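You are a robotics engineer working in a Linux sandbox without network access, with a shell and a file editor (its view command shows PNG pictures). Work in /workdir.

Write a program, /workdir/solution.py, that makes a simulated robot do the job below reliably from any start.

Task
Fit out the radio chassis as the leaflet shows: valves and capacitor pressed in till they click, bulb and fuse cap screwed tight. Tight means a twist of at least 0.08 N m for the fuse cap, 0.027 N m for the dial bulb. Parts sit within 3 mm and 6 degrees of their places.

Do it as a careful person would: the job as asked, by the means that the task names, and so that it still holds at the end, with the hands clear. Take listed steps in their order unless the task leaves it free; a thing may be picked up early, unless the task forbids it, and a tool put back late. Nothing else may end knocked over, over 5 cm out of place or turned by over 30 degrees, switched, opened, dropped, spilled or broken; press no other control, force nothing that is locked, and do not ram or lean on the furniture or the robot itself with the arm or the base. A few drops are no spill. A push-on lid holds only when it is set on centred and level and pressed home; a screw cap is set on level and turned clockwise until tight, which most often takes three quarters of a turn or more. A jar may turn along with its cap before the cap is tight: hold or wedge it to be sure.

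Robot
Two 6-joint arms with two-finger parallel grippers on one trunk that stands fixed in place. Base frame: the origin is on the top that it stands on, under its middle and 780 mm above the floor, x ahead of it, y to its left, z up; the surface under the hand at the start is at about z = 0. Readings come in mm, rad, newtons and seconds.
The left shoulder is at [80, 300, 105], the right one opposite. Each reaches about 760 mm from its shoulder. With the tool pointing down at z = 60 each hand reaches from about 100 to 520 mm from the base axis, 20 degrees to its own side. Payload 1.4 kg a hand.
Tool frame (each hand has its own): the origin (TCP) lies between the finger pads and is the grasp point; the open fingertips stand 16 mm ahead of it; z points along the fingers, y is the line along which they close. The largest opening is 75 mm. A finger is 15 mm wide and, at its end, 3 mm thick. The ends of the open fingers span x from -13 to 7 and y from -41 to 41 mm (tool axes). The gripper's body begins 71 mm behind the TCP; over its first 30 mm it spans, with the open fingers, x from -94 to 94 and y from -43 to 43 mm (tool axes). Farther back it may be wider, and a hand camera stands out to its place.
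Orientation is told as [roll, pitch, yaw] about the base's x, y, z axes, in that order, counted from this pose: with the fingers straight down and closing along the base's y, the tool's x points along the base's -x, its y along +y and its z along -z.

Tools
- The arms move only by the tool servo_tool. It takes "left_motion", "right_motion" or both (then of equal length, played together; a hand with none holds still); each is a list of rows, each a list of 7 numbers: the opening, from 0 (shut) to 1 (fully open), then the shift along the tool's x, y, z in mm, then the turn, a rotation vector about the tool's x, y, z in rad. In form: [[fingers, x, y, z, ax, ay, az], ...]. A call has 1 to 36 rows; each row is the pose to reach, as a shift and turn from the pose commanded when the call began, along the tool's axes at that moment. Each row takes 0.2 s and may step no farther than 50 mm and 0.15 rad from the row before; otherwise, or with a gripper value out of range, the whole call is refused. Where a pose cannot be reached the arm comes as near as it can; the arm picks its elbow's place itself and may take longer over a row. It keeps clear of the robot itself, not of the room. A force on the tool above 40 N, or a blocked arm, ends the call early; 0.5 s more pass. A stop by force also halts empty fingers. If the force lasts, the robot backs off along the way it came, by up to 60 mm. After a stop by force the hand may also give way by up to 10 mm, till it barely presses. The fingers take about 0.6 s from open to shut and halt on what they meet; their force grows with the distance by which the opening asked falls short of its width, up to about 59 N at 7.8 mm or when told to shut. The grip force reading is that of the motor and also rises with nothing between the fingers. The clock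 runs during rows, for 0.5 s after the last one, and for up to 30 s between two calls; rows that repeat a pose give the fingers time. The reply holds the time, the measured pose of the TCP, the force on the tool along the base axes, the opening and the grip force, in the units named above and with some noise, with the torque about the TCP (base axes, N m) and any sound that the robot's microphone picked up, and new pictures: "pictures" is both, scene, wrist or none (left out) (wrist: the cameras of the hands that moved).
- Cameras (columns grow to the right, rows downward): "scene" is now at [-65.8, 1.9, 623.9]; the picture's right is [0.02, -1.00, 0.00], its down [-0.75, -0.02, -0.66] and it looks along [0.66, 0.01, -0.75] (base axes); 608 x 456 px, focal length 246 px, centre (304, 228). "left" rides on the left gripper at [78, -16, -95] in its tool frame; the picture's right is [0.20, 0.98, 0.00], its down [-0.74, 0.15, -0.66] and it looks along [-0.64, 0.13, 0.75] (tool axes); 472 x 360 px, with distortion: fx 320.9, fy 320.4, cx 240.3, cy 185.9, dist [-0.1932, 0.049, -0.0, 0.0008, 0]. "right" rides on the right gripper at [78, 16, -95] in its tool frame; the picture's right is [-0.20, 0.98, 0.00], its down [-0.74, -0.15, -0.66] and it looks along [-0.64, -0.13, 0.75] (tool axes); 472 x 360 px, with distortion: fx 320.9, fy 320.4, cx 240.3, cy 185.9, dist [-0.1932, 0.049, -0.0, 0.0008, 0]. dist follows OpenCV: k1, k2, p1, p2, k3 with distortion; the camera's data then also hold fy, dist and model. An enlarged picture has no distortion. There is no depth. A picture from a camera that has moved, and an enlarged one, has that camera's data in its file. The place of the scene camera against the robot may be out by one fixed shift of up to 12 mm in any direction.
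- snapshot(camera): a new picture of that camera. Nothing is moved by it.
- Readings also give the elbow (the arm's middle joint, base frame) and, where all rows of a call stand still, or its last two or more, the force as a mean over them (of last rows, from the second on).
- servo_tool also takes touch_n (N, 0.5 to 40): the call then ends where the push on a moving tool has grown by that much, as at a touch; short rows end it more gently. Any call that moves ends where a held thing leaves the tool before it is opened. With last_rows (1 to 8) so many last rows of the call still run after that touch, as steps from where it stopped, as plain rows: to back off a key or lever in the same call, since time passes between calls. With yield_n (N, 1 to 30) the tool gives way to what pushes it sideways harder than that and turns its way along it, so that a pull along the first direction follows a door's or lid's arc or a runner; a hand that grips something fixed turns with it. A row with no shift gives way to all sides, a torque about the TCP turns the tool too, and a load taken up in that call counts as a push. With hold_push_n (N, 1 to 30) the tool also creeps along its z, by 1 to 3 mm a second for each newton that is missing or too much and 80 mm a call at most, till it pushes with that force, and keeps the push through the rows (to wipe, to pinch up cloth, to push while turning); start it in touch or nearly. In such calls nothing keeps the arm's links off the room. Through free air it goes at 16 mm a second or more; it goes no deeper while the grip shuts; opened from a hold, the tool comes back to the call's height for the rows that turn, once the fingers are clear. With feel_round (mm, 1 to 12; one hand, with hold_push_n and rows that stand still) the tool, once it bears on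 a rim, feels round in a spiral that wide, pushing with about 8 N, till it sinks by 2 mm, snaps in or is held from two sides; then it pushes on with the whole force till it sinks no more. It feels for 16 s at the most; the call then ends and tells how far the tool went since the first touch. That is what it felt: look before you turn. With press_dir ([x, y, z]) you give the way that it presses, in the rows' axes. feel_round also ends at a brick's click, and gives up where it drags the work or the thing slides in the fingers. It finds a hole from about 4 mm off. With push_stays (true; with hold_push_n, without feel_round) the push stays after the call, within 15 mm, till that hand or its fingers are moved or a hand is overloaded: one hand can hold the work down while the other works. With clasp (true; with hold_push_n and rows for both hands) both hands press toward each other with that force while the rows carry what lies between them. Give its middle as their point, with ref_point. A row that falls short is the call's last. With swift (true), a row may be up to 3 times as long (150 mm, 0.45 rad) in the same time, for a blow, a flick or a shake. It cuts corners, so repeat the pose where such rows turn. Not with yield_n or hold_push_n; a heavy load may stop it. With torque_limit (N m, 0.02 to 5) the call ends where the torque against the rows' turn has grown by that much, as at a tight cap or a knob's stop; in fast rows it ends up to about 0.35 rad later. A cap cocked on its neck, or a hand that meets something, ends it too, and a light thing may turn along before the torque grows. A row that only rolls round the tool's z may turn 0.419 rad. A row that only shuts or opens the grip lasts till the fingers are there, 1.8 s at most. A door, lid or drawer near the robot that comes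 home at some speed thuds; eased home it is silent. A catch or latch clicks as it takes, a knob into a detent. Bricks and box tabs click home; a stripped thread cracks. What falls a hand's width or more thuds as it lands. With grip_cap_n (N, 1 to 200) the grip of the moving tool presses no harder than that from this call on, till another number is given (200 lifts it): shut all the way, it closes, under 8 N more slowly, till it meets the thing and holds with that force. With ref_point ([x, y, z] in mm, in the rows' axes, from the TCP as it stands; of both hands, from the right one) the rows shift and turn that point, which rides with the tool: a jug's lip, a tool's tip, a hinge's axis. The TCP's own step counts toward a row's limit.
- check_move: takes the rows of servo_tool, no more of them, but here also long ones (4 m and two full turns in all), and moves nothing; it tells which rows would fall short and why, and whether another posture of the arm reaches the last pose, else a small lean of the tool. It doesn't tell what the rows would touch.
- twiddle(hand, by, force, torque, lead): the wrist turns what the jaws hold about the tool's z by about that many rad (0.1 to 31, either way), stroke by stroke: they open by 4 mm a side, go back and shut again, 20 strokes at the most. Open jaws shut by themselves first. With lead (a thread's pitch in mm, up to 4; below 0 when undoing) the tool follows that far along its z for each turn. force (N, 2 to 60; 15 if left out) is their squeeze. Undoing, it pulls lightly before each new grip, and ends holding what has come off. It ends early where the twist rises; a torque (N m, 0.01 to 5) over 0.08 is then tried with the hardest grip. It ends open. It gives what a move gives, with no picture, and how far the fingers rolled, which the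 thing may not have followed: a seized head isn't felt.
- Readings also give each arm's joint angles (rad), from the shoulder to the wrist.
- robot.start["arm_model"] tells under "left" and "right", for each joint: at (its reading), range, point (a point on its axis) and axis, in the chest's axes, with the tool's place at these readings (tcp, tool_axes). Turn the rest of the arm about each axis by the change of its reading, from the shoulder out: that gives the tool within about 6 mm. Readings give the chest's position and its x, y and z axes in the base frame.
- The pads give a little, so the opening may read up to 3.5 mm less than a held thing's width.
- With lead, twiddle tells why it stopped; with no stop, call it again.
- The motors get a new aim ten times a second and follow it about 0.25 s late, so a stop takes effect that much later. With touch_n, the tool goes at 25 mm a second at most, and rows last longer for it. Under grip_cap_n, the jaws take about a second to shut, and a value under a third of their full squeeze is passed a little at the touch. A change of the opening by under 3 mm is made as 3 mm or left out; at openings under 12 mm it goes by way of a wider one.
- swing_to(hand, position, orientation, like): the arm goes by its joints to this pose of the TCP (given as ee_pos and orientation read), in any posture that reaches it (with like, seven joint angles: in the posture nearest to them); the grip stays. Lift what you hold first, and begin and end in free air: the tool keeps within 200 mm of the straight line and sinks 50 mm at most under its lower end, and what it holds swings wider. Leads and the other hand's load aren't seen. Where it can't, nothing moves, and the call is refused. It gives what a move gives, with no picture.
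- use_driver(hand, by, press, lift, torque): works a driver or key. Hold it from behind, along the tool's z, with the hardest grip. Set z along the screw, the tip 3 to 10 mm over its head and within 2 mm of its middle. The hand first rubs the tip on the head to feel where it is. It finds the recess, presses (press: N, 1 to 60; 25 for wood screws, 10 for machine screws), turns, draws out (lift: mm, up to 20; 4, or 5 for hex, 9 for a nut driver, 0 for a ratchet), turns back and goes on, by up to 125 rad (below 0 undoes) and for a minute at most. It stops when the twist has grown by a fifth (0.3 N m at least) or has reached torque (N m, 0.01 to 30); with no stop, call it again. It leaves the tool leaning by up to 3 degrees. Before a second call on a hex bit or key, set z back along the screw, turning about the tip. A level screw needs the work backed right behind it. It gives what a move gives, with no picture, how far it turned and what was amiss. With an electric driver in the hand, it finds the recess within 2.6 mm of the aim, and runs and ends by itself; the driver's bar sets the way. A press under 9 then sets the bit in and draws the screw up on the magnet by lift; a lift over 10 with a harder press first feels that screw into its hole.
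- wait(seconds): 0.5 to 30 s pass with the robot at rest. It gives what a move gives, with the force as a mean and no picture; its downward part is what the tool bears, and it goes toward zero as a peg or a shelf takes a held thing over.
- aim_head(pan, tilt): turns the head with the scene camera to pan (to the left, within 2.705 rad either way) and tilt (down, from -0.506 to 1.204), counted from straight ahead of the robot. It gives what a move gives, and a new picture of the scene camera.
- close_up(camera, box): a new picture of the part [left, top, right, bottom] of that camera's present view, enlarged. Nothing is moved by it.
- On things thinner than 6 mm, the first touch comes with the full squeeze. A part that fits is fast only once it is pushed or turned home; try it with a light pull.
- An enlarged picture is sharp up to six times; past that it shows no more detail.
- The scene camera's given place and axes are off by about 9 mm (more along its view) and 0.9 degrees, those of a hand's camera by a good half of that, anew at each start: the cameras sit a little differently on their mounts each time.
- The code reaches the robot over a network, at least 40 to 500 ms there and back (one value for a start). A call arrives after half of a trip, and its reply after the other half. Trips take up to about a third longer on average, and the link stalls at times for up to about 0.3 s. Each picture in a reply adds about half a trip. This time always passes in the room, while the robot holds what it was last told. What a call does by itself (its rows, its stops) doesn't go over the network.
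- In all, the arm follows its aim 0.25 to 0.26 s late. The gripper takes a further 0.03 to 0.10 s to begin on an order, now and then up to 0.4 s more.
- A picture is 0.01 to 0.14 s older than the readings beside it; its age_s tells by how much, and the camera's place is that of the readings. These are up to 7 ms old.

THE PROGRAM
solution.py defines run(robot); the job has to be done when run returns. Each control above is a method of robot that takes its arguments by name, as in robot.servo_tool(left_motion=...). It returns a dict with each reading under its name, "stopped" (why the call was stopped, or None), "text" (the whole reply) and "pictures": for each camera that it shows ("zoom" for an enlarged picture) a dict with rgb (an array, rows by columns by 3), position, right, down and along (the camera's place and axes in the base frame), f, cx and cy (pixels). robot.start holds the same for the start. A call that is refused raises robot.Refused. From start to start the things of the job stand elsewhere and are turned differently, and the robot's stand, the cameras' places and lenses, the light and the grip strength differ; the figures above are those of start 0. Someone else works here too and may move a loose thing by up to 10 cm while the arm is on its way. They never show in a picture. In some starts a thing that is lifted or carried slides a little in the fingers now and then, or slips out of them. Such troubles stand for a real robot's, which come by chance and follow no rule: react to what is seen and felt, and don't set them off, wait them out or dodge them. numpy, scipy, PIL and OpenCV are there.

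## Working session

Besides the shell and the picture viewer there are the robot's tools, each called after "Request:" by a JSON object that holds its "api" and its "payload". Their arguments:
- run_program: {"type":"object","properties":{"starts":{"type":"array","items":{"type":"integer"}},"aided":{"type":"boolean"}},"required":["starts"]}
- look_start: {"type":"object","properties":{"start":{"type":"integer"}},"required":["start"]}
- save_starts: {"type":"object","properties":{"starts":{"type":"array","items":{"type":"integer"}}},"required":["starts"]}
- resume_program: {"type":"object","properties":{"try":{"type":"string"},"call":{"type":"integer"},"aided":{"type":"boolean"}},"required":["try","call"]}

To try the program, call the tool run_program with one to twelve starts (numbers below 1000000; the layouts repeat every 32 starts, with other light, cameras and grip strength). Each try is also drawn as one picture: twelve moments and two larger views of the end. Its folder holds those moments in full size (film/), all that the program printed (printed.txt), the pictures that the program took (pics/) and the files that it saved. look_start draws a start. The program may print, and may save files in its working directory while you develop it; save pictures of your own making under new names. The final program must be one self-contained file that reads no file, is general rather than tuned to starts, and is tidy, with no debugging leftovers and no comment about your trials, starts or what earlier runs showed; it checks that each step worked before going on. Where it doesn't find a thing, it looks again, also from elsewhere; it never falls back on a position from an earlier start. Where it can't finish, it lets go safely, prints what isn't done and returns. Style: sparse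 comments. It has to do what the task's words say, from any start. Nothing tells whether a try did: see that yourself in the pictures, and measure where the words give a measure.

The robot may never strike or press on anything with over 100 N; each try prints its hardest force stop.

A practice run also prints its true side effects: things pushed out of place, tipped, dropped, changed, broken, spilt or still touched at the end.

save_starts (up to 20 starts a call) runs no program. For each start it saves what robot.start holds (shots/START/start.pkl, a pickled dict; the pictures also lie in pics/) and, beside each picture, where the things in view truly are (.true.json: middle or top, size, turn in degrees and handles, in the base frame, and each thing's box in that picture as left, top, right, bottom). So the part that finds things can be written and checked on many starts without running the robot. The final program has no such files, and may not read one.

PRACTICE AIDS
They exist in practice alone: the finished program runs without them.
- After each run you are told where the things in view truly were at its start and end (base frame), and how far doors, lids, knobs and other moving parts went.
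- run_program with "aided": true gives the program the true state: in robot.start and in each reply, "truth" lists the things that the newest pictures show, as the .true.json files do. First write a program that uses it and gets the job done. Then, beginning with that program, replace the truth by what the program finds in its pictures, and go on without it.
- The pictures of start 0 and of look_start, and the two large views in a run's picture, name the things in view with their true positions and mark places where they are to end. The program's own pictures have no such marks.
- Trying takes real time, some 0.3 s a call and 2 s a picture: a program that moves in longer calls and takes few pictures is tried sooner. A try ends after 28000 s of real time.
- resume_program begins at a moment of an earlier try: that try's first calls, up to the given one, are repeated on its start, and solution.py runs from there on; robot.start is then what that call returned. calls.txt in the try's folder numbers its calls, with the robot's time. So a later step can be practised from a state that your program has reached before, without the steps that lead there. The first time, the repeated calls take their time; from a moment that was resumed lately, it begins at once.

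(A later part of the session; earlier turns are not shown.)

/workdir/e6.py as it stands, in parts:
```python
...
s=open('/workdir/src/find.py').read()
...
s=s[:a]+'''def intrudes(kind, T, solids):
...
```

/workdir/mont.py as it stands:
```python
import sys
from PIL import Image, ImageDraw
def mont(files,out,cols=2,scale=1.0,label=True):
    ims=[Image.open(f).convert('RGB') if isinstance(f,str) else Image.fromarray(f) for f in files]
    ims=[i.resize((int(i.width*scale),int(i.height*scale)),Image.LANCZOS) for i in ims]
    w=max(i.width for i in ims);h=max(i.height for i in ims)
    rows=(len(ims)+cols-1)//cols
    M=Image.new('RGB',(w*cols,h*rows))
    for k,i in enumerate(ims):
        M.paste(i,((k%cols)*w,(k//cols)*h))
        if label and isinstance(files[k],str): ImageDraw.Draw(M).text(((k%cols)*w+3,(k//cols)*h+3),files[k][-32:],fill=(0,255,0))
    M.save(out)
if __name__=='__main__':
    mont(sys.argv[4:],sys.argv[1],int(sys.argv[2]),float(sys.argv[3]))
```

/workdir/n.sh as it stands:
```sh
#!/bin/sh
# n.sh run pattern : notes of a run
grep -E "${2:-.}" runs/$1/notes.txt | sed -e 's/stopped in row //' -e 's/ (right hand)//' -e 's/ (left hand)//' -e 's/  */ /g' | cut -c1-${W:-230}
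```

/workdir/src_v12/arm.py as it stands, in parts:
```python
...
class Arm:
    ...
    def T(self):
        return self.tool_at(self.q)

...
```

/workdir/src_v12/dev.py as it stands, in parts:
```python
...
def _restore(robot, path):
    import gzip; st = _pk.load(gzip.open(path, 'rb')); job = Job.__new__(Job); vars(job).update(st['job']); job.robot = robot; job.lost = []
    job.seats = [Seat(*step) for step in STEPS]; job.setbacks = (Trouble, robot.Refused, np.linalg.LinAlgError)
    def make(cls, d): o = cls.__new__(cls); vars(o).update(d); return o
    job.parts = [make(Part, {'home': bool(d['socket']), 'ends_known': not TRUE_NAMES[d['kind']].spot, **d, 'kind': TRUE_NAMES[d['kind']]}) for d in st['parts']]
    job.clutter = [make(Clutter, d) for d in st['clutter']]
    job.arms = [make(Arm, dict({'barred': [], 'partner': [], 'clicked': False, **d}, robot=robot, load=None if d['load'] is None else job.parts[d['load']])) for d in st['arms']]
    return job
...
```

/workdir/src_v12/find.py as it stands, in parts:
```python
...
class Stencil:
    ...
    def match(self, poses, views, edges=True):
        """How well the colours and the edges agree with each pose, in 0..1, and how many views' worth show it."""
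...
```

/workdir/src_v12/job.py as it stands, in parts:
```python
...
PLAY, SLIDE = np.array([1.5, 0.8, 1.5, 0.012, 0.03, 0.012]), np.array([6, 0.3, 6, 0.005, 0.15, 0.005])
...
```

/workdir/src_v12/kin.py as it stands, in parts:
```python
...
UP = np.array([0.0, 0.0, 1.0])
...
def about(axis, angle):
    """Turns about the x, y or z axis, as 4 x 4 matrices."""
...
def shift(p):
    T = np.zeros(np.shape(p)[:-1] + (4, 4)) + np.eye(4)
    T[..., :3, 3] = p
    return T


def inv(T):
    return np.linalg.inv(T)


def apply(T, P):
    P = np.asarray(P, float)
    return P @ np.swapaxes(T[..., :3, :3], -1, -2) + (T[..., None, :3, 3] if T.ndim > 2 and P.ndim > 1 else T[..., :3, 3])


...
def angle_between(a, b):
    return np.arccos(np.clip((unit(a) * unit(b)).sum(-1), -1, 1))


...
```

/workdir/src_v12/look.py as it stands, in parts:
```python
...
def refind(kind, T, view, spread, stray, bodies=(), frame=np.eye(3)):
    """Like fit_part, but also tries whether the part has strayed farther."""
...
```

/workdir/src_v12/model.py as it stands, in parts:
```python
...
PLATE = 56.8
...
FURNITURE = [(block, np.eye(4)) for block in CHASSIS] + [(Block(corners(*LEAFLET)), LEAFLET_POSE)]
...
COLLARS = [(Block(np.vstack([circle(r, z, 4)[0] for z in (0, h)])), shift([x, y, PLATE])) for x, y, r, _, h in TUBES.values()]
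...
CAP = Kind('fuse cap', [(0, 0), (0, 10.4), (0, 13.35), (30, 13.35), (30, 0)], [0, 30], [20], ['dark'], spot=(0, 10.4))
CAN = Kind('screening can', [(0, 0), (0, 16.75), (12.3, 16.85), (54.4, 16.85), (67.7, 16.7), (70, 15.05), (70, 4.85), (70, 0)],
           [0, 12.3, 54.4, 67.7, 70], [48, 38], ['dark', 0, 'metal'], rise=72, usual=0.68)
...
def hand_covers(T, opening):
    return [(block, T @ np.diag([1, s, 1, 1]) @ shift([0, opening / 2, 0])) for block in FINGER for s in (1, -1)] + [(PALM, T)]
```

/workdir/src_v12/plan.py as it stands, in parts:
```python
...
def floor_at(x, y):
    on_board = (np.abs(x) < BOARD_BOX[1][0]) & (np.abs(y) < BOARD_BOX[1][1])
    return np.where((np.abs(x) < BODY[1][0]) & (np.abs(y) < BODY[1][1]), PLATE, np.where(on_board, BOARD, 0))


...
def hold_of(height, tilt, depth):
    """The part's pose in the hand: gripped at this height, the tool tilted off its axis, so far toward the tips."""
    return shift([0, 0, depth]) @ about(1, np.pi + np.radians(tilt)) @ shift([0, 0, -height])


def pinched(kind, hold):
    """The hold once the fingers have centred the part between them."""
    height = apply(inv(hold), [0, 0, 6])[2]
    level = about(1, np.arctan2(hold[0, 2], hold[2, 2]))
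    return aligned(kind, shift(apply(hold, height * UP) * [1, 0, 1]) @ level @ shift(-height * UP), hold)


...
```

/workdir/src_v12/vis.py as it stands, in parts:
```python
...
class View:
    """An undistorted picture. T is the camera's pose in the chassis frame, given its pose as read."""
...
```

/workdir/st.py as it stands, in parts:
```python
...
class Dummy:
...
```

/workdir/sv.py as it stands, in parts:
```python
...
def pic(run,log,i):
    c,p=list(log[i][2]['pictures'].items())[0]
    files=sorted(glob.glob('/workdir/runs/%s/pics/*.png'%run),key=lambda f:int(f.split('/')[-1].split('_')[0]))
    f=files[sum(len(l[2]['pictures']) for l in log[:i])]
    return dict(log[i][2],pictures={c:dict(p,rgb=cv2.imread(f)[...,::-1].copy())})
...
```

```bash
cd /workdir && cat src/model.py src/vis.py
```

```text
# ---------------------------------------------------------------- the kit, in the chassis frame (mm)

PLATE = 56.8
BOARD = 9.0
# x, y, outer radius, inner radius, height
TUBES = {
    'bulb': (-7.55, -146.0, 7.45, 5.0, 9.6),
    'fuse': (45.7, -135.95, 10.0, 6.4, 19.7),
    'large valve': (40.65, 43.25, 20.3, 16.75, 8.5),
    'capacitor': (40.65, -18.2, 18.85, 15.15, 8.5),
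    'red valve': (40.65, -77.6, 17.35, 13.65, 8.5),
    'left': (-39.8, 125.8, 14.8, 11.25, 8.5),
    'middle': (-39.8, 13.05, 14.8, 11.25, 8.5),
    'right': (-39.8, -99.7, 14.8, 11.25, 8.5),
}
FRAMES = {'silver coil': (-39.8, 69.4, 15.5, 13.4, 8.45), 'copper coil': (-39.8, -43.3, 15.5, 13.4, 8.45)}
SOCKETS = {**TUBES, **FRAMES}
BODY = ([-80, -162, BOARD], [80, 162, PLATE])
CORE = ([23.2, 88.85, PLATE], [58.4, 153.7, PLATE + 51.5])
WINDING = ([11, 100, PLATE + 6], [71, 143, PLATE + 46])
KNOBS = [([-94, y - 12, 25], [-80, y + 12, 52]) for y in (-135, 135)]
CHASSIS = [Block(corners(*box)) for box in [BODY, CORE, WINDING] + KNOBS]
BOARD_BOX = ([-115, -375, 0], [115, 375, BOARD])
HOLDERS = [(-75, -215, 12.5, 8), (-75, -277, 12, 8)]
LEAFLET, LEAFLET_POSE = ([0, -212, 0], [60, 212, 330]), shift([117, 0, 0]) @ about(1, 0.63)
FURNITURE = [(block, np.eye(4)) for block in CHASSIS] + [(Block(corners(*LEAFLET)), LEAFLET_POSE)]
BULK = [box_solid(*box) for box in [BODY, CORE, WINDING] + KNOBS] + [box_solid(*LEAFLET, LEAFLET_POSE)]
FIXTURES = BULK + [Solid(shift([x, y, BOARD]), [r, h]) for x, y, r, h in HOLDERS]
FIXTURES += [Solid(shift([x, y, PLATE]), [r] * (1 + (name in FRAMES)) + [h]) for name, (x, y, r, _, h) in SOCKETS.items()]
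COLLARS = [(Block(np.vstack([circle(r, z, 4)[0] for z in (0, h)])), shift([x, y, PLATE])) for x, y, r, _, h in TUBES.values()]
COLLARS += [(Block(corners([-r, -r, 0], [r, r, h])), shift([x, y, PLATE])) for x, y, r, _, h in FRAMES.values()]
COLLARS += [(Block(np.vstack([circle(r, z, 4)[0] for z in (0, h)])), shift([x, y, BOARD])) for x, y, r, h in HOLDERS]
PLATE_SPOTS = [(-55, -138), (-38, -138), (-60, -14), (-60, 41), (-60, -72), (-60, 98), (0, -110)]
FLOORS = [box_solid(*BOARD_BOX), box_solid([-900, -900, -80], [900, 900, 0])]


def chassis_edges(eye, step):
    lines = []
    for x, y, outer, inner, h in TUBES.values():
        lines += [circle(r, PLATE + h, step, (x, y))[:2] for r in (outer, inner)]
        P, tangent, out = circle(outer, PLATE, step, (x, y))
        near = out @ (eye - [x, y, 0]) > outer
        lines.append((P[near], tangent[near]))
        P, tangent, _ = circle(inner, PLATE, step, (x, y))
        mouth = P + (eye - P) * h / max(eye[2] - PLATE, 1)
        clear = np.hypot(mouth[:, 0] - x, mouth[:, 1] - y) < inner - 0.5
        lines.append((P[clear], tangent[clear]))
    for x, y, outer, inner, h in FRAMES.values():
        lines += box_edges([x - outer, y - outer, PLATE], [x + outer, y + outer, PLATE + h], eye, step)
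        rim = corners([x - inner, y - inner, PLATE + h], [x + inner, y + inner, PLATE + h])[[0, 2, 6, 4, 0]]
        lines += [segment(a, b, step) for a, b in zip(rim, rim[1:])]
    rim = corners([-79.2, -162, PLATE], [79.2, 162, PLATE])[[0, 2, 6, 4, 0]]
    lines += [segment(a, b, 2 * step) for a, b in zip(rim, rim[1:])]
    lines += [circle(2.2, PLATE + 1.1, step, (-73.2, y))[:2] for y in np.linspace(-154, 154, 6)]
    lines += box_edges(*CORE, eye, 1.5 * step)
    P, tangent = joined(lines)
    seen = ~(CHASSIS[1].hides(P, eye, -1) | CHASSIS[2].hides(P, eye, 1))
    return P[seen], tangent[seen]


def landmarks(eye, step):
    P, tangent = joined(box_edges(*BOARD_BOX, eye, 3 * step) + [circle(r, BOARD + h, step, (x, y))[:2] for x, y, r, h in HOLDERS])
    seen = ~hidden(P, eye, FURNITURE)
    return joined([(P[seen], tangent[seen]), chassis_edges(eye, step)])


# ranges of brightness, warmth and redness against the board
COLOURS = {
    'dark': [(-9, -0.45), (-0.45, 0.1), (-0.1, 0.2)],
    'grey': [(-0.9, 0.35), (-0.5, -0.14), (-0.08, 0.15)],
    'metal': [(-0.4, 9), (-0.55, -0.14), (-0.1, 0.15)],
    'amber': [(-0.8, 9), (0.1, 1.2), (-0.9, -0.22)],
    'red': [(-9, 9), (0, 1.5), (0.4, 2)],
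    'blue': [(-9, 9), (-1.5, -0.5), (-0.05, 0.4)],
    'copper': [(-9, 9), (0.52, 2), (-0.35, 0.35)],
}


class Kind:
    """A kind of part: its outline as (height, radius), the circles that show on it, where to grip it, and its colours upward.

    Where both ends have the same shape, spot is the height and radius of the dark spot that one of them has.
    Glass and mirrors show a fainter outline: usual is how well the part matches a picture."""

    def __init__(self, name, outline, marks, grips, zones, core=None, spot=None, square=False, rise=35, squeeze=200, usual=0.77):
        self.name, self.outline, self.marks, self.grips, self.square = name, outline, marks, grips, square
        self.borders, self.colours = zones[1::2], np.array([list(COLOURS).index(colour) for colour in zones[::2]])
        self.length, self.radius = outline[-1][0], max(r for _, r in outline)
        self.spot, self.rise, self.squeeze, self.usual = spot, rise, squeeze, usual
        self.core = []
        if core:
            low, high, disc, stem, dome = core
            self.core = [(low, 0), (low, disc), (low + 0.6, disc), (low + 0.6, stem),
                         (high - 0.6, stem), (high - 0.6, disc), (high, disc), (high, 0)]
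            self.opaque = np.array(self.core + outline[2:4] + [(z, stem) for z in np.linspace(low, high, 8)] + [dome]).T
        r = self.radius
        self.box = ([-r, -r, 0], [r, r, self.length])
        rings = [circle(r, z, r / 2)[0] for z, r in outline if r > 0]
        self.block = Block(corners(*self.box) if square else np.vstack(rings))
        self.middle = shift([0, 0, self.length / 2])

    def width(self, height):
        return 2 * np.interp(height + np.arange(-8, 9), *np.array(self.outline).T).max()

    def contour(self, eye, step):
        if self.square:
            dot = [circle(*self.spot[::-1], step)[:2]] if eye[2] > self.length + 10 else []
            return joined(box_edges(*self.box, eye, step, 1.0, step >= 2) + dot)
        lines = lathe_edges(self.outline, self.marks, eye, step)
        if not self.core:
            return joined(lines)
        P, tangent = joined(lines + lathe_edges(self.core, [self.core[2][0], self.core[5][0]], eye, step))
        z, r = self.opaque
        share = (z - P[:, 2:]) / (eye[2] - P[:, 2:] + 1e-9)
        passing = np.hypot(*(P[:, k:k + 1] + share * (eye[k] - P[:, k:k + 1]) for k in (0, 1)))
        seen = ~((share > 0) & (share < 1) & (passing < r - 0.3)).any(1)
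        return P[seen], tangent[seen]

    def frame(self, T, border):
        return apply(T, corners(np.subtract(self.box[0], border), np.add(self.box[1], border)))

    def solid(self, T):
        return Solid(T @ self.middle, [self.radius] * (1 + self.square) + [self.length / 2])

    def balls(self):
        radius = self.radius * (1.3 if self.square else 1.05)
        heights = np.linspace(0.7 * radius, self.length - 0.7 * radius, 5)
        return np.c_[heights[:, None] * UP, np.full(5, radius)]


SMALL = Kind('small valve', [(0, 0), (0, 9.8), (1.4, 10.7), (20, 10.7), (20.1, 10.55), (53, 10.5), (59.1, 8), (62, 2.3), (62, 0)],
             [20], [42, 34], ['dark', 20, 'grey'], core=(23.4, 45.6, 8.1, 5.4, (53.5, 9.6)), usual=0.66)
LARGE = Kind('large valve', [(0, 0), (0, 15.6), (1.2, 16.4), (19.6, 16.4), (19.7, 14.5), (23.9, 15.15), (54.7, 19.5),
                             (74.1, 14.05), (83.8, 13.5), (91, 4.05), (91, 0)], [19.6], [54], ['dark', 20, 'grey'],
             core=(23.1, 74.3, 12.4, 8.1, (80, 12.9)), usual=0.66)
RED = Kind('red valve', [(0, 0), (0, 13.15), (19.6, 13.15), (25.1, 13.45), (47.1, 15.8), (67.4, 11.55), (79, 4), (79, 0)],
           [0, 19.6, 79], [47], ['dark', 20, 'red'])
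CAPACITOR = Kind('capacitor', [(0, 0), (0, 13.85), (1.7, 14.85), (49.6, 15), (55.9, 15.05), (66.6, 14.6), (68, 12.2), (68, 0)],
                 [49.6, 55.9, 68], [48, 38], ['blue', 50, 'metal', 56, 'blue'])
BULB = Kind('bulb', [(0, 0), (0, 3.7), (1.4, 4.7), (11.8, 4.9), (16.9, 7.8), (28.5, 7.7), (31.7, 5.7), (34, 3.8), (34, 0)],
            [11.8], [24], ['amber'], squeeze=25)
FUSE = Kind('fuse', [(0, 0), (0, 6.35), (6.6, 6.45), (29, 6.45), (36, 6.35), (36, 0)], [0, 6.6, 29, 36], [30], ['metal'])
CAP = Kind('fuse cap', [(0, 0), (0, 10.4), (0, 13.35), (30, 13.35), (30, 0)], [0, 30], [20], ['dark'], spot=(0, 10.4))
CAN = Kind('screening can', [(0, 0), (0, 16.75), (12.3, 16.85), (54.4, 16.85), (67.7, 16.7), (70, 15.05), (70, 4.85), (70, 0)],
           [0, 12.3, 54.4, 67.7, 70], [48, 38], ['dark', 0, 'metal'], rise=72, usual=0.68)
COPPER, SILVER = (Kind(name, [(0, 0), (0, 13), (56, 13), (56, 0)], [], [44, 36], [colour], spot=(56.5, 3.9), square=True)
                  for name, colour in [('copper coil', 'copper'), ('silver coil', 'metal')])
KINDS = [BULB, FUSE, CAP, LARGE, CAPACITOR, RED, SMALL, CAN, COPPER, SILVER]
KIT = KINDS + [SMALL, CAN] * 2

# ---------------------------------------------------------------- the hand, in the tool frame

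FULL = 75.0
TIP = 16.8
FINGER_OUTLINE = np.array([[-39, 1.4, -23.5], [-5, -0.2, 14.9], [6.5, 0.3, 17], [7.65, 2.6, 16.5], [8, 7.4, -11], [8.1, 23.8, -50.5]])
FINGER = [Block([[-5, 0, 15], [6.5, 0, 17], [7.6, 2.6, 16.5], [-5, 2.6, 15], [8, 0.5, -11], [8, 7.4, -11],
                 [-28, 1, -11], [-28, 6, -11]]),
          Block([[8, 0.5, -11], [8, 7.4, -11], [-28, 1, -11], [-28, 6, -11], [9, 2, -60], [9, 25, -60], [8.1, 24, -50],
                 [-80, 2, -60], [-80, 25, -60]])]
PALM = Block(corners([-94, -45, -101], [12, 45, -60]))


def finger_edges(opening):
    def contour(eye, step):
        sides = [(FINGER_OUTLINE + [0, opening / 2, 0]) * [1, s, 1] for s in (1, -1)]
        return joined([segment(a, b, step) for side in sides for a, b in zip(side, side[1:])])
    return contour


def finger_balls():
    balls = []
    for z in (TIP - 0.5, 12, 7, 1, -5, -11, -19, -28, -38, -48, -58):
        back = max(-5.5 - 1.2 * (TIP - z), -86)
        thick = np.interp(-z, [-TIP, 11, 50], [2.6, 7.4, 24])
        margin = np.interp(-z, [-TIP, 0, 50], [0.5, 1.0, 4.0])
        for x in np.linspace(back, 7.6, 3 + int((7.6 - back) / (9 if z > -12 else 22))):
            balls += [[x, 0.5 + margin, z, margin], [x, thick, z, margin]]
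    return np.array(balls)


FINGER_BALLS = finger_balls()
PALM_BALLS = np.array([[x, y, -80, 18] for x in (-80, -42, -4) for y in (-34, 0, 34)] + [[-44, 0, z, 40] for z in (-115, -150)])
CAMERA_BALLS = np.array([[15, -8, -125, 16], [48, -13, -119, 16], [86, -18, -107, 25]])
# the wrist and its motor, in the frame of the wrist's yaw joint
WRIST_BALLS = np.array([[0, 0, 0, 44]] + [[x, y, z, 26] for x in (-73, -45) for y in (-12, 12) for z in (-26, 10)])


def hand_balls(opening, side):
    """Groups of balls (x, y, z, radius) that cover the hand."""
    fingers = np.vstack([(FINGER_BALLS + [0, opening / 2, 0, 0]) * [1, s, 1, 1] for s in (1, -1)])
    ends = fingers[:, 2] > -20
    return [fingers[ends], fingers[~ends], np.vstack([PALM_BALLS, CAMERA_BALLS * [1, side, 1, 1]])]


def hand_covers(T, opening):
    return [(block, T @ np.diag([1, s, 1, 1]) @ shift([0, opening / 2, 0])) for block in FINGER for s in (1, -1)] + [(PALM, T)]

# ---------------------------------------------------------------- pictures

def camera_pose(pic):
    R = np.array([pic['right'], pic['down'], pic['along']], float).T
    return pose(Rot.from_matrix(R).as_matrix(), pic['position'])


class View:
    """An undistorted picture. T is the camera's pose in the chassis frame, given its pose as read."""

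    def __init__(self, pic):
        self.rgb = np.asarray(pic['rgb'], np.uint8)
        self.h, self.w = self.rgb.shape[:2]
        self.f = pic['f']
        self.c = np.array([pic['cx'], pic['cy']]) - 0.5
        self.given = camera_pose(pic)
        self.T = self.given
        self.tone = np.log(cv2.GaussianBlur(self.rgb.astype(np.float32), (0, 0), 0.7) + 30)
        self.covers = []
        self.colours = self.bare = self.depth = self.motors = self.tool = None
        self.cache = {}

    def pixels(self, Pc):
        return self.c + self.f * Pc[..., :2] / np.maximum(Pc[..., 2:], 1.0)

    def project(self, P):
        return self.pixels(apply(inv(self.T), P))

    def rays(self, uv):
        uv = np.asarray(uv, float)
        return np.concatenate([(uv - self.c) / self.f, np.ones(uv.shape[:-1] + (1,))], -1) @ self.T[:3, :3].T

    def on_plane(self, uv, z):
        d = self.rays(uv)
        return self.T[:3, 3] + d * ((z - self.T[2, 3]) / np.minimum(d[..., 2:], -1e-6))

    def shows(self, uv, border=2):
        ok = (uv[..., 0] > border) & (uv[..., 0] < self.w - 1 - border)
        ok &= (uv[..., 1] > border) & (uv[..., 1] < self.h - 1 - border)
        return ok

    def lookup(self, image, uv):
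        return image[np.clip(uv[..., 1] + 0.5, 0, self.h - 1).astype(int), np.clip(uv[..., 0] + 0.5, 0, self.w - 1).astype(int)]

    def edges_along(self, uv, normal, reach):
        """The strongest edges on each normal: their offsets in pixels and their strengths in 0..1."""
        s = np.arange(-np.ceil(reach) - 2, np.ceil(reach) + 3)
        line = uv[:, None] + s[None, :, None] * normal[:, None]
        along = normal[:, None, ::-1] * [1, -1]
        prof = sum(cv2.remap(self.tone, (line + k * along).astype(np.float32), None, cv2.INTER_LINEAR,
                             borderMode=cv2.BORDER_REPLICATE) for k in (-2, -1, 0, 1, 2)) / 5
        d = prof[:, 2:] - prof[:, :-2]
        grey = d.mean(2, keepdims=True)
        mag = np.sqrt(grey[..., 0] ** 2 + 2 * ((d - grey) ** 2).sum(2))
        a, b, c = mag[:, :-2], mag[:, 1:-1], mag[:, 2:]
        peak = np.where((b > a) & (b >= c), b, 0)
        at = s[2:-2] + np.clip(0.5 * (a - c) / np.minimum(a - 2 * b + c, -1e-9), -0.5, 0.5)
        best = np.argsort(-peak, 1)[:, :6]
        peak = np.take_along_axis(peak, best, 1)
        return np.take_along_axis(at, best, 1), peak ** 2 / (peak ** 2 + 0.07 ** 2)

    def oriented(self, spread):
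        """For each of 12 normal directions, how strong an edge lies within about `spread` pixels."""
        spread = int(round(spread))
        if spread not in self.cache:
            tone = cv2.GaussianBlur(self.tone, (0, 0), 0.8)
            grey = tone.mean(2, keepdims=True)
            tone = grey / 3 ** 0.5 + 2 ** 0.5 * (tone - grey)
            gx, gy = (cv2.Sobel(tone, cv2.CV_32F, *k, scale=0.25) for k in ((1, 0), (0, 1)))
            xx, yy, xy = (cv2.GaussianBlur((p * q).sum(2), (0, 0), 1.0) for p, q in ((gx, gx), (gy, gy), (gx, gy)))
            power, angle = np.hypot(xx - yy, 2 * xy), np.arctan2(2 * xy, xx - yy)
            strength = power / (power + 0.045 ** 2)
            disc = cv2.getStructuringElement(cv2.MORPH_ELLIPSE, (2 * spread + 1,) * 2)
            maps = []
            for k in range(12):
                m = (strength * np.exp(3.0 * (np.cos(angle - k * np.pi / 6) - 1))).astype(np.float32)
                maps.append(cv2.blur(cv2.dilate(m, disc), (spread // 2 * 2 + 1,) * 2))
            self.cache[spread] = np.stack([(255 * m).astype(np.uint8) for m in maps], -1)
        return self.cache[spread]

    def edge_support(self, uv, tangent, spread):
        k = np.round(np.arctan2(tangent[..., 0], -tangent[..., 1]) * 12 / np.pi).astype(int) % 12
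        v = np.clip(uv[..., 1] + 0.5, 0, self.h - 1).astype(int)
        return self.oriented(spread)[v, np.clip(uv[..., 0] + 0.5, 0, self.w - 1).astype(int), k] / np.float32(255)

    def hues(self):
        """Brightness, warmth and redness against yellowness, as logarithms."""
        logs = np.log(cv2.GaussianBlur(self.rgb.astype(np.float32), (0, 0), 1.0) + 6)
        return logs @ np.array([[1 / 3, 1, 1], [1 / 3, 0, -2], [1 / 3, -1, 1]], np.float32)


def circle(r, z, step, centre=(0, 0)):
    a = np.linspace(0, 2 * np.pi, max(8, int(2 * np.pi * r / step)), endpoint=False)
    out = np.c_[np.cos(a), np.sin(a), 0 * a]
    return r * out + [centre[0], centre[1], z], np.c_[-out[:, 1], out[:, 0], 0 * a], out


def segment(a, b, step):
    a, b = np.asarray(a, float), np.asarray(b, float)
    n = max(1, int(np.linalg.norm(b - a) / step))
    return a + ((np.arange(n) + 0.5) / n)[:, None] * (b - a), np.tile(unit(b - a), (n, 1))


def box_edges(lo, hi, eye, step, rounded=0.0, inner=True):
    """The outline of a box as seen from the eye, and the edges inside it."""
    ends, lines = np.array([np.add(lo, rounded), np.subtract(hi, rounded)], float), []
    for k in range(3):
        across = [(k + 1) % 3, (k + 2) % 3]
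        for sides in ([0, 0], [0, 1], [1, 0], [1, 1]):
            a, b = ends.copy()
            a[across] = b[across] = ends[sides, across]
            out = np.zeros(3)
            out[across] = np.subtract(sides, 0.5)
            facing = ((eye - a) * out > 0).sum()
            if facing == 1:
                normal = np.cross(b - a, eye - a)
                out = normal * np.sign(normal @ out)
            if facing == 1 or (facing and inner):
                lines.append(segment(a + rounded * unit(out), b + rounded * unit(out), step))
    return lines


def lathe_edges(profile, marks, eye, step):
    """Outline of a turned body (profile: height, radius) and its marked circles, as seen from the eye."""
    lines, across, bearing = [], np.hypot(eye[0], eye[1]) + 1e-9, np.arctan2(eye[1], eye[0])
    normals = [unit([z1 - z0, r0 - r1]) for (z0, r0), (z1, r1) in zip(profile, profile[1:])]
    for (z0, r0), (z1, r1), (nr, nz) in zip(profile, profile[1:], normals):
        c = (r0 - nz * (eye[2] - z0) / nr) / across if abs(nr) > 1e-6 else 2
        if abs(c) < 1:
            for a in (bearing + np.arccos(c), bearing - np.arccos(c)):
                lines.append(segment([r0 * np.cos(a), r0 * np.sin(a), z0], [r1 * np.cos(a), r1 * np.sin(a), z1], step))
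    for (z, r), before, after in zip(profile[1:], normals, normals[1:]):
        P, tangent, out = circle(r, z, step)
        radial = out @ eye - r
        one, other = (n[0] * radial + n[1] * (eye[2] - z) > 0 for n in (before, after))
        keep = one | other if z in marks else one ^ other
        lines.append((P[keep], tangent[keep]))
    return lines


def joined(lines):
    return np.vstack([P for P, _ in lines]), np.vstack([t for _, t in lines])


def hidden(P, eye, bodies, grow=-0.4):
    """Which points are covered by any of the bodies, given as (block, its pose)."""
    gone = np.zeros(len(P), bool)
    for block, T in bodies:
        back = inv(T)
        gone |= block.hides(apply(back, P), apply(back, eye), grow)
    return gone


class Fit:
    """Moves model contours onto picture edges, from coarse to fine, under a Gaussian prior.

    sights: (view, contour) pairs, contour(eye, step) giving points and tangents in the body's frame.
    place(x): the body's pose in the camera of each sight. prior(x): whitened residuals.
    """

    def __init__(self, sights, place, prior, x, widths, step=2.0):
        self.x = np.array(x, float)
        for width in widths:
            found = [self.gather(view, contour, T, width, step) for (view, contour), T in zip(sights, place(self.x))]
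            for shrink in (1.0, 1.0, 0.7, 0.7):
                self.step(found, place, prior, width * shrink)
        self.found = [self.gather(view, contour, T, widths[-1], step) for (view, contour), T in zip(sights, place(self.x))]
        self.hits = [(power * np.exp(-0.5 * (at / max(1.0, 0.45 * scale)) ** 2)).max(1, initial=0)
                     for _, _, _, _, at, power, scale in self.found]
        self.count = sum(len(h) for h in self.hits)
        self.score = sum(h.sum() for h in self.hits) / max(self.count, 20)

    @staticmethod
    def gather(view, contour, T, width, step):
        P, tangent = contour(inv(T)[:3, 3], step)
        Pc = apply(T, P)
        uv = view.pixels(Pc)
        d = view.pixels(apply(T, P + 0.1 * tangent)) - uv
        length = np.linalg.norm(d, axis=1)
        ok = view.shows(uv, 3) & (Pc[:, 2] > 20) & (length > 0.025 * view.f / np.maximum(Pc[:, 2], 20))
        if not ok.any():
            return view, P[ok], uv[ok], uv[ok], np.zeros((0, 1)), np.zeros((0, 1)), 1.0
        normal = d[ok, ::-1] * [1, -1] / length[ok, None]
        scale = view.f / np.median(Pc[ok, 2])
        at, power = view.edges_along(uv[ok], normal, max(2.5, 2.5 * width * scale))
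        return view, P[ok], uv[ok], normal, at, power, scale

    def step(self, found, place, prior, width):
        def offsets(x):
            return np.concatenate([((view.pixels(apply(T, P)) - uv) * normal).sum(1)
                                   for (view, P, uv, normal, *_), T in zip(found, place(x))] + [prior(x)])

        now = offsets(self.x)
        aim, weight, start = np.zeros(len(now)), np.ones(len(now)), 0
        for _, P, _, _, at, power, scale in found:
            part = slice(start, start + len(P))
            start += len(P)
            sigma = max(0.8, width * scale)
            w = power * np.exp(-0.5 * ((at - now[part, None]) / sigma) ** 2)
            total = w.sum(1)
            aim[part] = (w * at).sum(1) / (total + 1e-12)
            weight[part] = total / (total + 0.25) / (2 * sigma) ** 2
        J = np.array([(offsets(self.x + 1e-4 * e) - now) / 1e-4 for e in np.eye(len(self.x))]).T
        self.information = (J * weight[:, None]).T @ J + 1e-9 * np.eye(len(self.x))
        self.x = self.x + np.linalg.solve(self.information, J.T @ (weight * (aim - now)))


def whitener(information, slip, wobble):
    return inv(np.linalg.cholesky(inv(information) + np.diag([slip] * 3 + [wobble] * 3) ** 2))


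def box_round(Pc, f, centre, size):
    """The box of a camera's picture that holds these points (camera frame), with a border."""
    uv = centre + f * Pc[:, :2] / np.maximum(Pc[:, 2:], 10)
    half = np.maximum(np.ptp(uv, axis=0) * 0.55 + 6, 0.085 * np.array(size))
    half = min((half / size).max(), 0.5) * np.array(size)
    middle = np.clip((uv.max(0) + uv.min(0)) / 2, half, size - half)
    return [float(v) for v in np.r_[middle - half, middle + half]]
```

```bash
cd /workdir && cat t22.py t31.py t29.py st.py sv.py; ls runs/029_start58 | head -20; W=200 ./n.sh 029_start58 '.' | awk '$1>=470 && $1<=560' | head -60
```

```text
import re,glob,collections,numpy as np
d=collections.defaultdict(list);e=collections.defaultdict(list)
for f in sorted(glob.glob('/workdir/runs/02[2345]_*/notes.txt')):
    L=open(f).read().split('\n'); kind=None; run=f.split('/')[3]
    for i,l in enumerate(L):
        m=re.match(r'\d+ move (.*) (left|right) level',l)
        if m: kind=m.group(1)
        if ' FOOT ' in l:
            m=re.match(r'(\d+) hold (\S+) (\d+)',L[i-1])
            if m: d[kind].append((int(m.group(3)),float(m.group(2)),run[2:]+':'+m.group(1)))
        m=re.match(r'(\d+) EXAMINE (\S+) (\d+)',l)
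        if m: e[kind].append((int(m.group(3)),float(m.group(2)),run[2:]+':'+m.group(1)))
for name,t in (('hold',d),('examine',e)):
  for k in sorted(t): v=sorted(t[k]); print(name,k,len(v),'median',np.median([x[0] for x in v]),[x[0] for x in v[:6]],v[0][2],'scores',sorted(x[1] for x in v)[:5])
from st import *
import cv2
ims=[]
for run,i in [('029_start62',84),('029_start62',126),('029_start62',165),('029_start30',85)]:
    job,log=state(run,i+1); b=[p for p in job.parts if p.kind is BULB][0]; c=job.clutter[0]
    for a in job.arms: a.partner=[]
    print(run,i,b.middle,b.T[:3,2],b.level)
    for name,solids in [('all',job.solids(b)),('no clutter',[s for s in job.solids(b) if s is not c]),('no parts',job.solids(*job.parts)),('none',FIXTURES)]:
        out=[]
        for give in (0,6,12):
            c.give=give; m=Plan(job.arms,b,job.seats[0].at(5.5),solids).first_move(2); out.append(m and (m.arm.hand,m.level,round(float(m.cost),1)))
        print('   ',name,out)
    h=(c.field<0).sum(2)*5; im=cv2.applyColorMap(np.clip(h*2,0,255).astype(np.uint8),cv2.COLORMAP_TURBO)
    for p in job.loose(): cv2.circle(im,tuple(int(v) for v in ((p.middle-c.LO)/5)[1::-1]),2,(255,255,255) if p is b else (0,255,0),-1)
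    ims.append(cv2.resize(im[::-1,:135][:,::-1],None,fx=3,fy=3,interpolation=cv2.INTER_NEAREST))
cv2.imwrite('tmp/b.png',np.hstack(ims))
from st import *
import re,collections
job,log=state('029_start58',507); a=job.arms[1]
a.reply=log[506][2]
rows=np.array(log[508][1]['right_motion'])
np.set_printoptions(precision=2)
print('cal',a.cal[6:18],'hi',a.hi)
for r in rows:
    T=a.read@shifted(r[1:]); print(T[:3,3].round(),angles_for(inv(a.root)@T))
sc=collections.defaultdict(list)
for f in sorted(glob.glob('runs/02[3-9]_start*/notes.txt')):
    kind=None; last=None
    for l in open(f):
        m=re.match(r'\d+ move (.*) (left|right) level',l)
        if m: kind=m.group(1)
        m=re.match(r'(\d+) hold (\S+) (\d+) slid \[(.*?)\] (\S+)',l)
        if m:
            if m.group(1)!=last: sc[kind].append((float(m.group(2)),f[5:17],m.group(1),int(m.group(3)),np.linalg.norm(np.array(m.group(4).split(),float)).round(1),float(m.group(5))))
            last=m.group(1)
for k,v in sc.items():
    s=np.array([x[0] for x in v]); print(k,len(s),np.percentile(s,[0,1,5,25,50]),sorted(v)[:4])
    print('    big',[x for x in v if x[4]>9][:12])
import sys,glob,pickle,numpy as np
import solution as S
from solution import *
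np.set_printoptions(precision=1,suppress=True,linewidth=200)
class Dummy:
    Refused=KeyError
    log=[0]
def state(run,i):
    fs=sorted(glob.glob('/workdir/runs/%s/states/*.pkl'%run)); f=[f for f in fs if int(f.split('/')[-1][:4])<=i][-1]
    job=S._restore(Dummy(),f); log=pickle.load(open('/workdir/runs/%s/log.pkl'%run,'rb'))
    return job,log
def at(job,log,i):
    while 'left_ee_pos' not in log[i][2]: i-=1
    for a in job.arms: a.reply=log[i][2]; a.nudge=np.eye(4)
from st import *
import cv2, time, re
def pic(run,log,i):
    c,p=list(log[i][2]['pictures'].items())[0]
    files=sorted(glob.glob('/workdir/runs/%s/pics/*.png'%run),key=lambda f:int(f.split('/')[-1].split('_')[0]))
    f=files[sum(len(l[2]['pictures']) for l in log[:i])]
    return dict(log[i][2],pictures={c:dict(p,rgb=cv2.imread(f)[...,::-1].copy())})
def surveys(run):
    """last call of each pass of a survey"""
    out=[]
    for l in open('/workdir/runs/%s/notes.txt'%run):
        m=re.match(r'(\d+) (INCOMPLETE|survey)',l)
        if m and int(m.group(1)) not in out: out.append(int(m.group(1)))
    return out
def views_of(run,b):
    fs=sorted(glob.glob('/workdir/runs/%s/states/*.pkl'%run)); first=int(fs[0].split('/')[-1][:4])
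    job,log=state(run,max(b,first))
    a=b
    while not (log[a][0]=='close_up' and log[a][1]['camera']=='scene'): a-=1
    while log[a-1][0]=='close_up' and log[a-1][1]['camera']=='scene' and log[a][1]['box']!=log[a-2][1].get('box') : a-=1
    class R:
        def close_up(s,**k): return pic(run,log,s.i)
    r=R(); r.log=[0]; job.robot=r; groups={'scene':[],'left':[],'right':[]}
    if b<first: job.parts=[]
    for arm in job.arms: arm.robot=r
    for i in range(a,b+1):
        if log[i][0]!='close_up': continue
        j=i
        for arm in job.arms:
            j=i
            while not (log[j][0]=='servo_tool' and arm.hand+'_motion' in log[j][1]): j-=1
            arm.reply=log[j][2]; arm.nudge=np.eye(4)
        r.i=i; c=log[i][1]['camera']
        if c=='scene': groups[c].append(job.scene(corners([0,0,0],[1,1,1])))
        else:
            v=job.arms[c=='right'].look(); locate([v],[3,2,1],(2,0.005),job.bodies(),landmarks); groups[c].append(v)
        groups[c][-1].call=i
    groups['scene']=groups['scene'][-2:] if len(groups['scene'])>2 and np.allclose(groups['scene'][0].c,groups['scene'][-2].c) else groups['scene']
    locate(groups['scene'],[3,2,1],(4,0.006),job.bodies(),landmarks)
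    return job,log,[v for g in groups.values() for v in prepared(g)]
def truth(log,b):
    cy=[o['centre'][1] for o in log[0][2]['truth'] if o['name']=='radio chassis'][0]; seen=[]
    for l in log[max(0,b-42):b+1][::-1]:
        for o in l[2].get('truth') or []:
            k=S.TRUE_NAMES.get(o['name']); c=np.array(o['centre'])-[390.3,cy,0]
            if k and not any(k is k2 and np.linalg.norm(c-c2)<8 for k2,c2,_ in seen): seen.append((k,c,o))
    return seen
def own(job): return BULK+[job.neck]+[a.plinth for a in job.arms]
calls.txt
d0083_confirm.jpg
d0088_hold.jpg
d0091_hold.jpg
d0098_confirm.jpg
d0103_hold.jpg
d0105_hold.jpg
d0107_hold.jpg
d0110_hold.jpg
d0116_hold.jpg
d0121_EXAMINE.jpg
d0193_EXAMINE.jpg
d0199_confirm.jpg
d0204_hold.jpg
d0206_hold.jpg
d0208_hold.jpg
d0211_hold.jpg
d0217_hold.jpg
d0223_EXAMINE.jpg
d0229_confirm.jpg
472 hold 0.88 148 slid [ 0.12 0.16 -0.26] 0.39 | F [2.3, 4.0, 0.5] M [-0.05, -0.03, -0.02] o 28.8 g 50 
475 down [1.22 0.44 1.62] [-0. 1. 0.] | F [-0.2, 3.0, 4.4] M [-0.24, 0.03, -0.02] o 28.8 g 50 
477 move capacitor left level 1 cost 4.2 tilt -48 for capacitor
480 flip -53.81
480 confirm capacitor 0.86 239 moved [-0.7 2.62 2.42] 0.44
482 at [-0.29 0.26 0.87] | F [-0.3, 4.1, 1.3] M [0.03, 0.04, -0.04] o 40.8 g 0 
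485 hold 0.87 126 slid [-0.64 0.13 -0.17] 0.24 | F [0.4, 0.7, -3.4] M [-0.08, 0.0, -0.06] o 28.9 g 50 
488 hold 0.83 125 slid [-0.37 0.07 0.31] 0.1 | F [-3.7, 1.6, -0.7] M [0.04, -0.07, -0.03] o 28.9 g 50 
491 down [-1.98 -1.74 5.01] [0.01 0.01 1. ] | F [0.5, 1.1, 4.4] M [0.11, -0.06, -0.02] o 28.9 g 50 
493 move capacitor right level 0 cost 1.0 tilt 30 for capacitor
496 flip -52.32
496 confirm capacitor 0.87 244 moved [4.16 0.04 0.82] 0.39
498 at [-0.66 0.25 0.08] | F [-1.5, -0.3, 1.1] M [-0.02, -0.02, -0.02] o 40.8 g 0 
501 hold 0.48 179 slid [6.36 1.07 6.61] 5.37 | F [-0.2, 1.3, -4.2] M [0.1, -0.08, 0.01] o 28.6 g 50 
501 hold 0.53 110 slid [ -8.61 -0.28 -17.01] 15.87 | F [-0.2, 1.3, -4.2] M [0.1, -0.08, 0.01] o 28.6 g 50 
503 hold 0.43 117 slid [-15.63 0.82 -4.36] 7.69 | F [-1.1, 0.2, 8.2] M [0.03, 0.06, 0.03] o 28.6 g 50 
503 hold 0.45 157 slid [-19.56 -3.2 18. ] 14.63 | F [-1.1, 0.2, 8.2] M [0.03, 0.06, 0.03] o 28.6 g 50 
505 hold 0.43 152 slid [ 4.06 2.93 -2.51] 3.44 | F [1.3, 2.7, 11.3] M [0.09, -0.21, -0.05] o 28.4 g 50 
505 hold 0.57 144 slid [ 4.21 4.79 -20.77] 4.08 | F [1.3, 2.7, 11.3] M [0.09, -0.21, -0.05] o 28.4 g 50 
507 hold 0.57 104 slid [-8.12 -0.97 -5.09] 2.67 | F [2.7, 13.1, 14.7] M [0.18, -0.29, -0.13] o 29.0 g 51 
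508 TROUBLE the right arm does not get there
509 TROUBLE the right arm does not get there
510 TROUBLE the right arm does not get there
511 TROUBLE the right arm does not get there
512 TROUBLE the right arm does not get there
513 TROUBLE the right arm does not get there
514 TROUBLE the right arm does not get there
515 TROUBLE the right arm does not get there
515 FAILED the capacitor does not get home
524 END t 997 real 2274 cpu 342 MB 341
```

```bash
cd /workdir && cat build.sh final.py sub.py; cat tmp/limit tmp/calls tmp/resume tmp/steps; nproc; free -g; df -h /workdir | tail -1; ls runs | wc -l
```

```text
#!/bin/sh
cd /workdir; cat src/kin.py src/vis.py src/model.py src/arm.py src/plan.py src/look.py src/find.py src/bench.py src/job.py src/dev.py "$@" > solution.py; python3 -m py_compile solution.py
import ast, re, sys, collections
text=''.join(open('/workdir/src/%s.py'%n).read() for n in 'kin vis model arm plan look find bench job main'.split())
text='\n'.join(l for l in text.split('\n') if not l.strip().startswith('self.note(') and '# DEV' not in l)
text=re.sub(r'\n+(# -----)',r'\n\n\n\1',text); text=re.sub(r'(# -----.*\n)\n*(def |class )',r'\1\n\2',text)
open(sys.argv[1],'w').write(text)
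tree=ast.parse(text)
loads=collections.Counter(n.id for n in ast.walk(tree) if isinstance(n,ast.Name) and isinstance(n.ctx,ast.Load))
attrs=collections.Counter(n.attr for n in ast.walk(tree) if isinstance(n,ast.Attribute) and isinstance(n.ctx,ast.Load))
for n in ast.walk(tree):
    if isinstance(n,(ast.FunctionDef,ast.ClassDef)) and not loads[n.name] and not attrs[n.name] and n.name not in('__init__','run'): print('unused def',n.name)
    if isinstance(n,ast.Attribute) and isinstance(n.ctx,ast.Store) and not attrs[n.attr]: print('unused attr',n.attr)
    if isinstance(n,ast.FunctionDef):
        ld={m.id for m in ast.walk(n) if isinstance(m,ast.Name) and isinstance(m.ctx,ast.Load)}
        st={m.id for m in ast.walk(n) if isinstance(m,ast.Name) and isinstance(m.ctx,ast.Store)}|{a.arg for a in n.args.args}
        if st-ld-{'_','self'}: print('unused in',n.name,st-ld-{'_','self'})
for n in tree.body:
    if isinstance(n,ast.Assign):
        for m in ast.walk(n):
            if isinstance(m,ast.Name) and isinstance(m.ctx,ast.Store) and not loads[m.id] and m.id!='_': print('unused global',m.id)
print(len(text.split('\n')),'lines; longest',max(map(len,text.split('\n'))),'; over 140:',sum(len(l)>140 for l in text.split('\n')))
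def sub(f,a,b,n=1):
    f='/workdir/src/'+f+'.py';s=open(f).read(); assert s.count(a)>=1,(f,a); open(f,'w').write(s.replace(a,b,n))
7000
300
2
               total        used        free      shared  buff/cache   available
Mem:               3           0           3           0           0           3
Swap:              0           0           0
/dev/vda        252G   14G   68G  17% /
126
```

```bash
cd /workdir && ./build.sh && ls runs/029_start58/d050* && ./py mont.py tmp/a.png 4 1 runs/029_start58/d0496_confirm.jpg runs/029_start58/d0501_hold.jpg runs/029_start58/d0503_hold.jpg runs/029_start58/d0505_hold.jpg && cp tmp/final_v1.py tmp/keep_v1.py
```

```text
runs/029_start58/d0501_hold.jpg
runs/029_start58/d0503_hold.jpg
runs/029_start58/d0505_hold.jpg
runs/029_start58/d0507_hold.jpg
```

View /workdir/tmp/a.png

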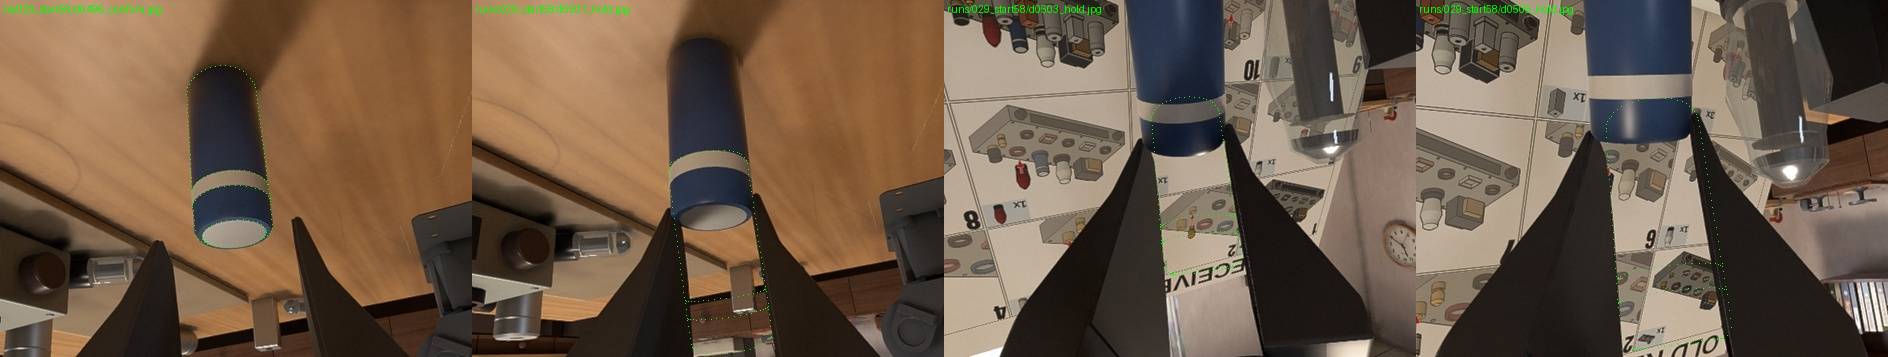

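```bash
cd /workdir && cat > t32.py <<'EOF'
from sv import *
import collections, sys
def cases(run):
    ex=pickle.load(open('runs/%s/extra.pkl'%run,'rb')); log=pickle.load(open('runs/%s/log.pkl'%run,'rb'))
    notes={}
    for l in open('runs/%s/notes.txt'%run):
        m=re.match(r'(\d+) hold (\S+) (\d+) slid \[(.*?)\] (\S+)',l)
        if m: notes[int(m.group(1))]=float(m.group(2))
    done=set(); cache={}
    for n,tag,d in ex[::-1]:
        if tag!='hold' or n in done: continue
        done.add(n)
        yield run,log,n,d,notes[n]
def load(run,log,n,d):
    fs=sorted(glob.glob('/workdir/runs/%s/states/*.pkl'%run)); f=[f for f in fs if int(f.split('/')[-1][:4])<=n][-1]
    job=S._restore(Dummy(),f)
    hand=log[n][1]['camera']; arm=job.arms[hand=='right']
    v=View(pic(run,log,n)['pictures']['zoom']); v.T=d['view']; tool=v.T@inv(arm.lens)
    j=n
    while not (log[j][0]=='servo_tool' and hand+'_motion' in log[j][1]): j-=1
    opening=log[j][2][hand+'_opening']; v.covers=hand_covers(tool,opening)
    kind=S.TRUE_NAMES[d['kind']]
    parts=[(S.TRUE_NAMES[k],T) for k,T in d['parts']]
    st=job.parts
    mine=min((i for i,(k,T) in enumerate(parts) if k is kind),key=lambda i:0) if sum(k is kind for k,_ in parts)==1 else None
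    cover=FURNITURE+[(k.block,T) for i,(k,T) in enumerate(parts) if i!=mine and not (k is kind and np.linalg.norm(((T-d['T'])@kind.middle)[:3,3])<70 and floor_at(*T[:2,3])<PLATE)]+(COLLARS if kind not in (CAP,CAN) else [])
    return kind,v,tool,cover
if __name__=='__main__':
    for run,log,n,d,sc in cases('029_start58'):
        if n in (501,503,505,507,488,485):
            kind,v,tool,cover=load(run,log,n,d)
            T0=tool@hold_of(48,30 if n>500 else -48,6)
            print(n,sc,(inv(tool)@d['T'])[:3,3])
            for way in (0,-12,-24,-36,12,24):
                t=time.time(); f=refind(kind,T0@shift(way*UP),v,PLAY,SLIDE,cover,tool[:3,:3]); h=inv(tool)@f.T
                print('   ',way,round(f.score,2),f.count,round(f.evidence),'pad at',apply(inv(h),[0,0,6]),'%.2fs'%(time.time()-t))
EOF
./py t32.py
```

```text
507 0.57 [-7.8  0.3 22.1]
    0 0.48 149 -3 pad at [-4.5  0.6 53. ] 0.17s
    -12 0.45 118 -6 pad at [-8.5  0.6 53.5] 0.13s
    -24 0.46 140 -6 pad at [-9.2  1.2 66.2] 0.13s
    -36 0.34 207 -34 pad at [13.8 -1.5 66.1] 0.13s
    12 0.36 157 -23 pad at [-17.4  -0.4  36.2] 0.13s
    24 0.36 125 -17 pad at [-8.8 -1.4 27.7] 0.13s
505 0.57 [ 0.3  1.3 27.2]
    0 0.42 161 -13 pad at [-0.3 -0.4 43.5] 0.17s
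    -12 0.39 159 -18 pad at [ 1.4 -0.3 61.9] 0.14s
    -24 0.44 173 -10 pad at [ 0.2 -0.3 69.9] 0.13s
    -36 0.42 178 -14 pad at [ 2.5 -0.8 68.5] 0.25s
    12 0.45 111 -6 pad at [-8.   0.7 25.1] 0.15s
    24 0.5 110 1 pad at [-13.2  -1.1  20.5] 0.13s
503 0.45 [-3.9 -3.5 47.9]
    0 0.42 132 -11 pad at [-6.5 -2.1 32.9] 0.19s
    -12 0.48 159 -3 pad at [-9.9  1.3 59.6] 0.13s
    -24 0.39 162 -18 pad at [-6.7  1.  59.2] 0.13s
    -36 0.32 162 -29 pad at [-23.5  -0.9  72.4] 0.20s
    12 0.42 142 -11 pad at [-13.5  -0.1  33. ] 0.21s
    24 0.39 147 -17 pad at [-12.8  -0.9  31.6] 0.26s
501 0.53 [15.7 -0.3 29.9]
    0 0.41 175 -16 pad at [-0.3  0.1 47. ] 0.23s
    -12 0.83 232 77 pad at [ 1.5 -0.1 73.6] 0.19s
    -24 0.85 223 79 pad at [ 0.9 -0.  74. ] 0.18s
    -36 0.86 225 82 pad at [ 0.3  0.1 74.3] 0.20s
    12 0.5 140 0 pad at [-12.3  -0.1  32.5] 0.13s
    24 0.51 108 2 pad at [ 0.8 -0.2 25.6] 0.12s
488 0.83 [-35.4   0.2  38.8]
    0 0.83 124 41 pad at [ 0.1 -0.3 48.2] 0.23s
    -12 0.84 115 40 pad at [ 1.1 -0.  48.1] 0.25s
    -24 0.5 110 0 pad at [ 1.2 -0.4 56. ] 0.20s
    -36 0.27 109 -25 pad at [ 2.5  0.6 76.5] 0.19s
    12 0.83 126 42 pad at [ 0.1 -0.2 48.1] 0.20s
    24 0.47 133 -4 pad at [-0.2  0.1 37.3] 0.27s
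485 0.87 [-35.    0.1  38.4]
    0 0.87 125 47 pad at [ 0.1 -0.1 47.8] 0.25s
    -12 0.85 115 41 pad at [ 1.2  0.1 47.8] 0.24s
    -24 0.46 110 -4 pad at [ 1.  -0.7 56.7] 0.19s
    -36 0.36 106 -15 pad at [-0.6  0.2 70.5] 0.19s
    12 0.87 127 47 pad at [ 0.1 -0.1 47.7] 0.20s
    24 0.61 156 17 pad at [-6.   1.  40.6] 0.28s
```

```bash
cd /workdir && cat > t33.py <<'EOF'
from t32 import *
# for logged hold pictures with a low score: do far starts win falsely?
def starts(kind,hold):
    pad=shift([0,0,6])
    for way in (-28,-14,0,14,28):
        for swing in (-0.45,0,0.45):
            if way or swing: yield pad@about(1,swing)@inv(pad)@hold@shift(way*UP)
out=[]
runs=sorted(r.split('/')[1] for r in glob.glob('runs/02[4569]_start*/extra.pkl') for r in [r])
runs=runs[int(sys.argv[1])::2]
for run in runs:
    try:
      for run,log,n,d,sc in cases(run):
        if sc>=0.66: continue
        kind,v,tool,cover=load(run,log,n,d)
        hold=pinched(kind,inv(tool)@d['T']); near=refind(kind,tool@hold,v,PLAY,SLIDE,cover,tool[:3,:3])
        fits=[refind(kind,tool@h,v,PLAY,SLIDE,cover,tool[:3,:3]) for h in starts(kind,hold)]
        rec=[(f.score,f.count,np.linalg.norm(((f.T-near.T)@kind.middle)[:3,3]),np.degrees(angle_between(f.T[:3,2],near.T[:3,2])),*apply(inv(inv(tool)@f.T),[0,0,6])) for f in [near]+fits]
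        out.append((run,n,kind.name,sc,np.array(rec)))
    except Exception as e: print(run,'ERR',repr(e))
    pickle.dump(out,open('tmp/t33_%s.pkl'%sys.argv[1],'wb'))
print(len(out))
EOF
ls -d runs/02[4569]_start* | wc -l; (timeout 560 ./py t33.py 0 & timeout 560 ./py t33.py 1; wait)
```

```text
32
79
92
```

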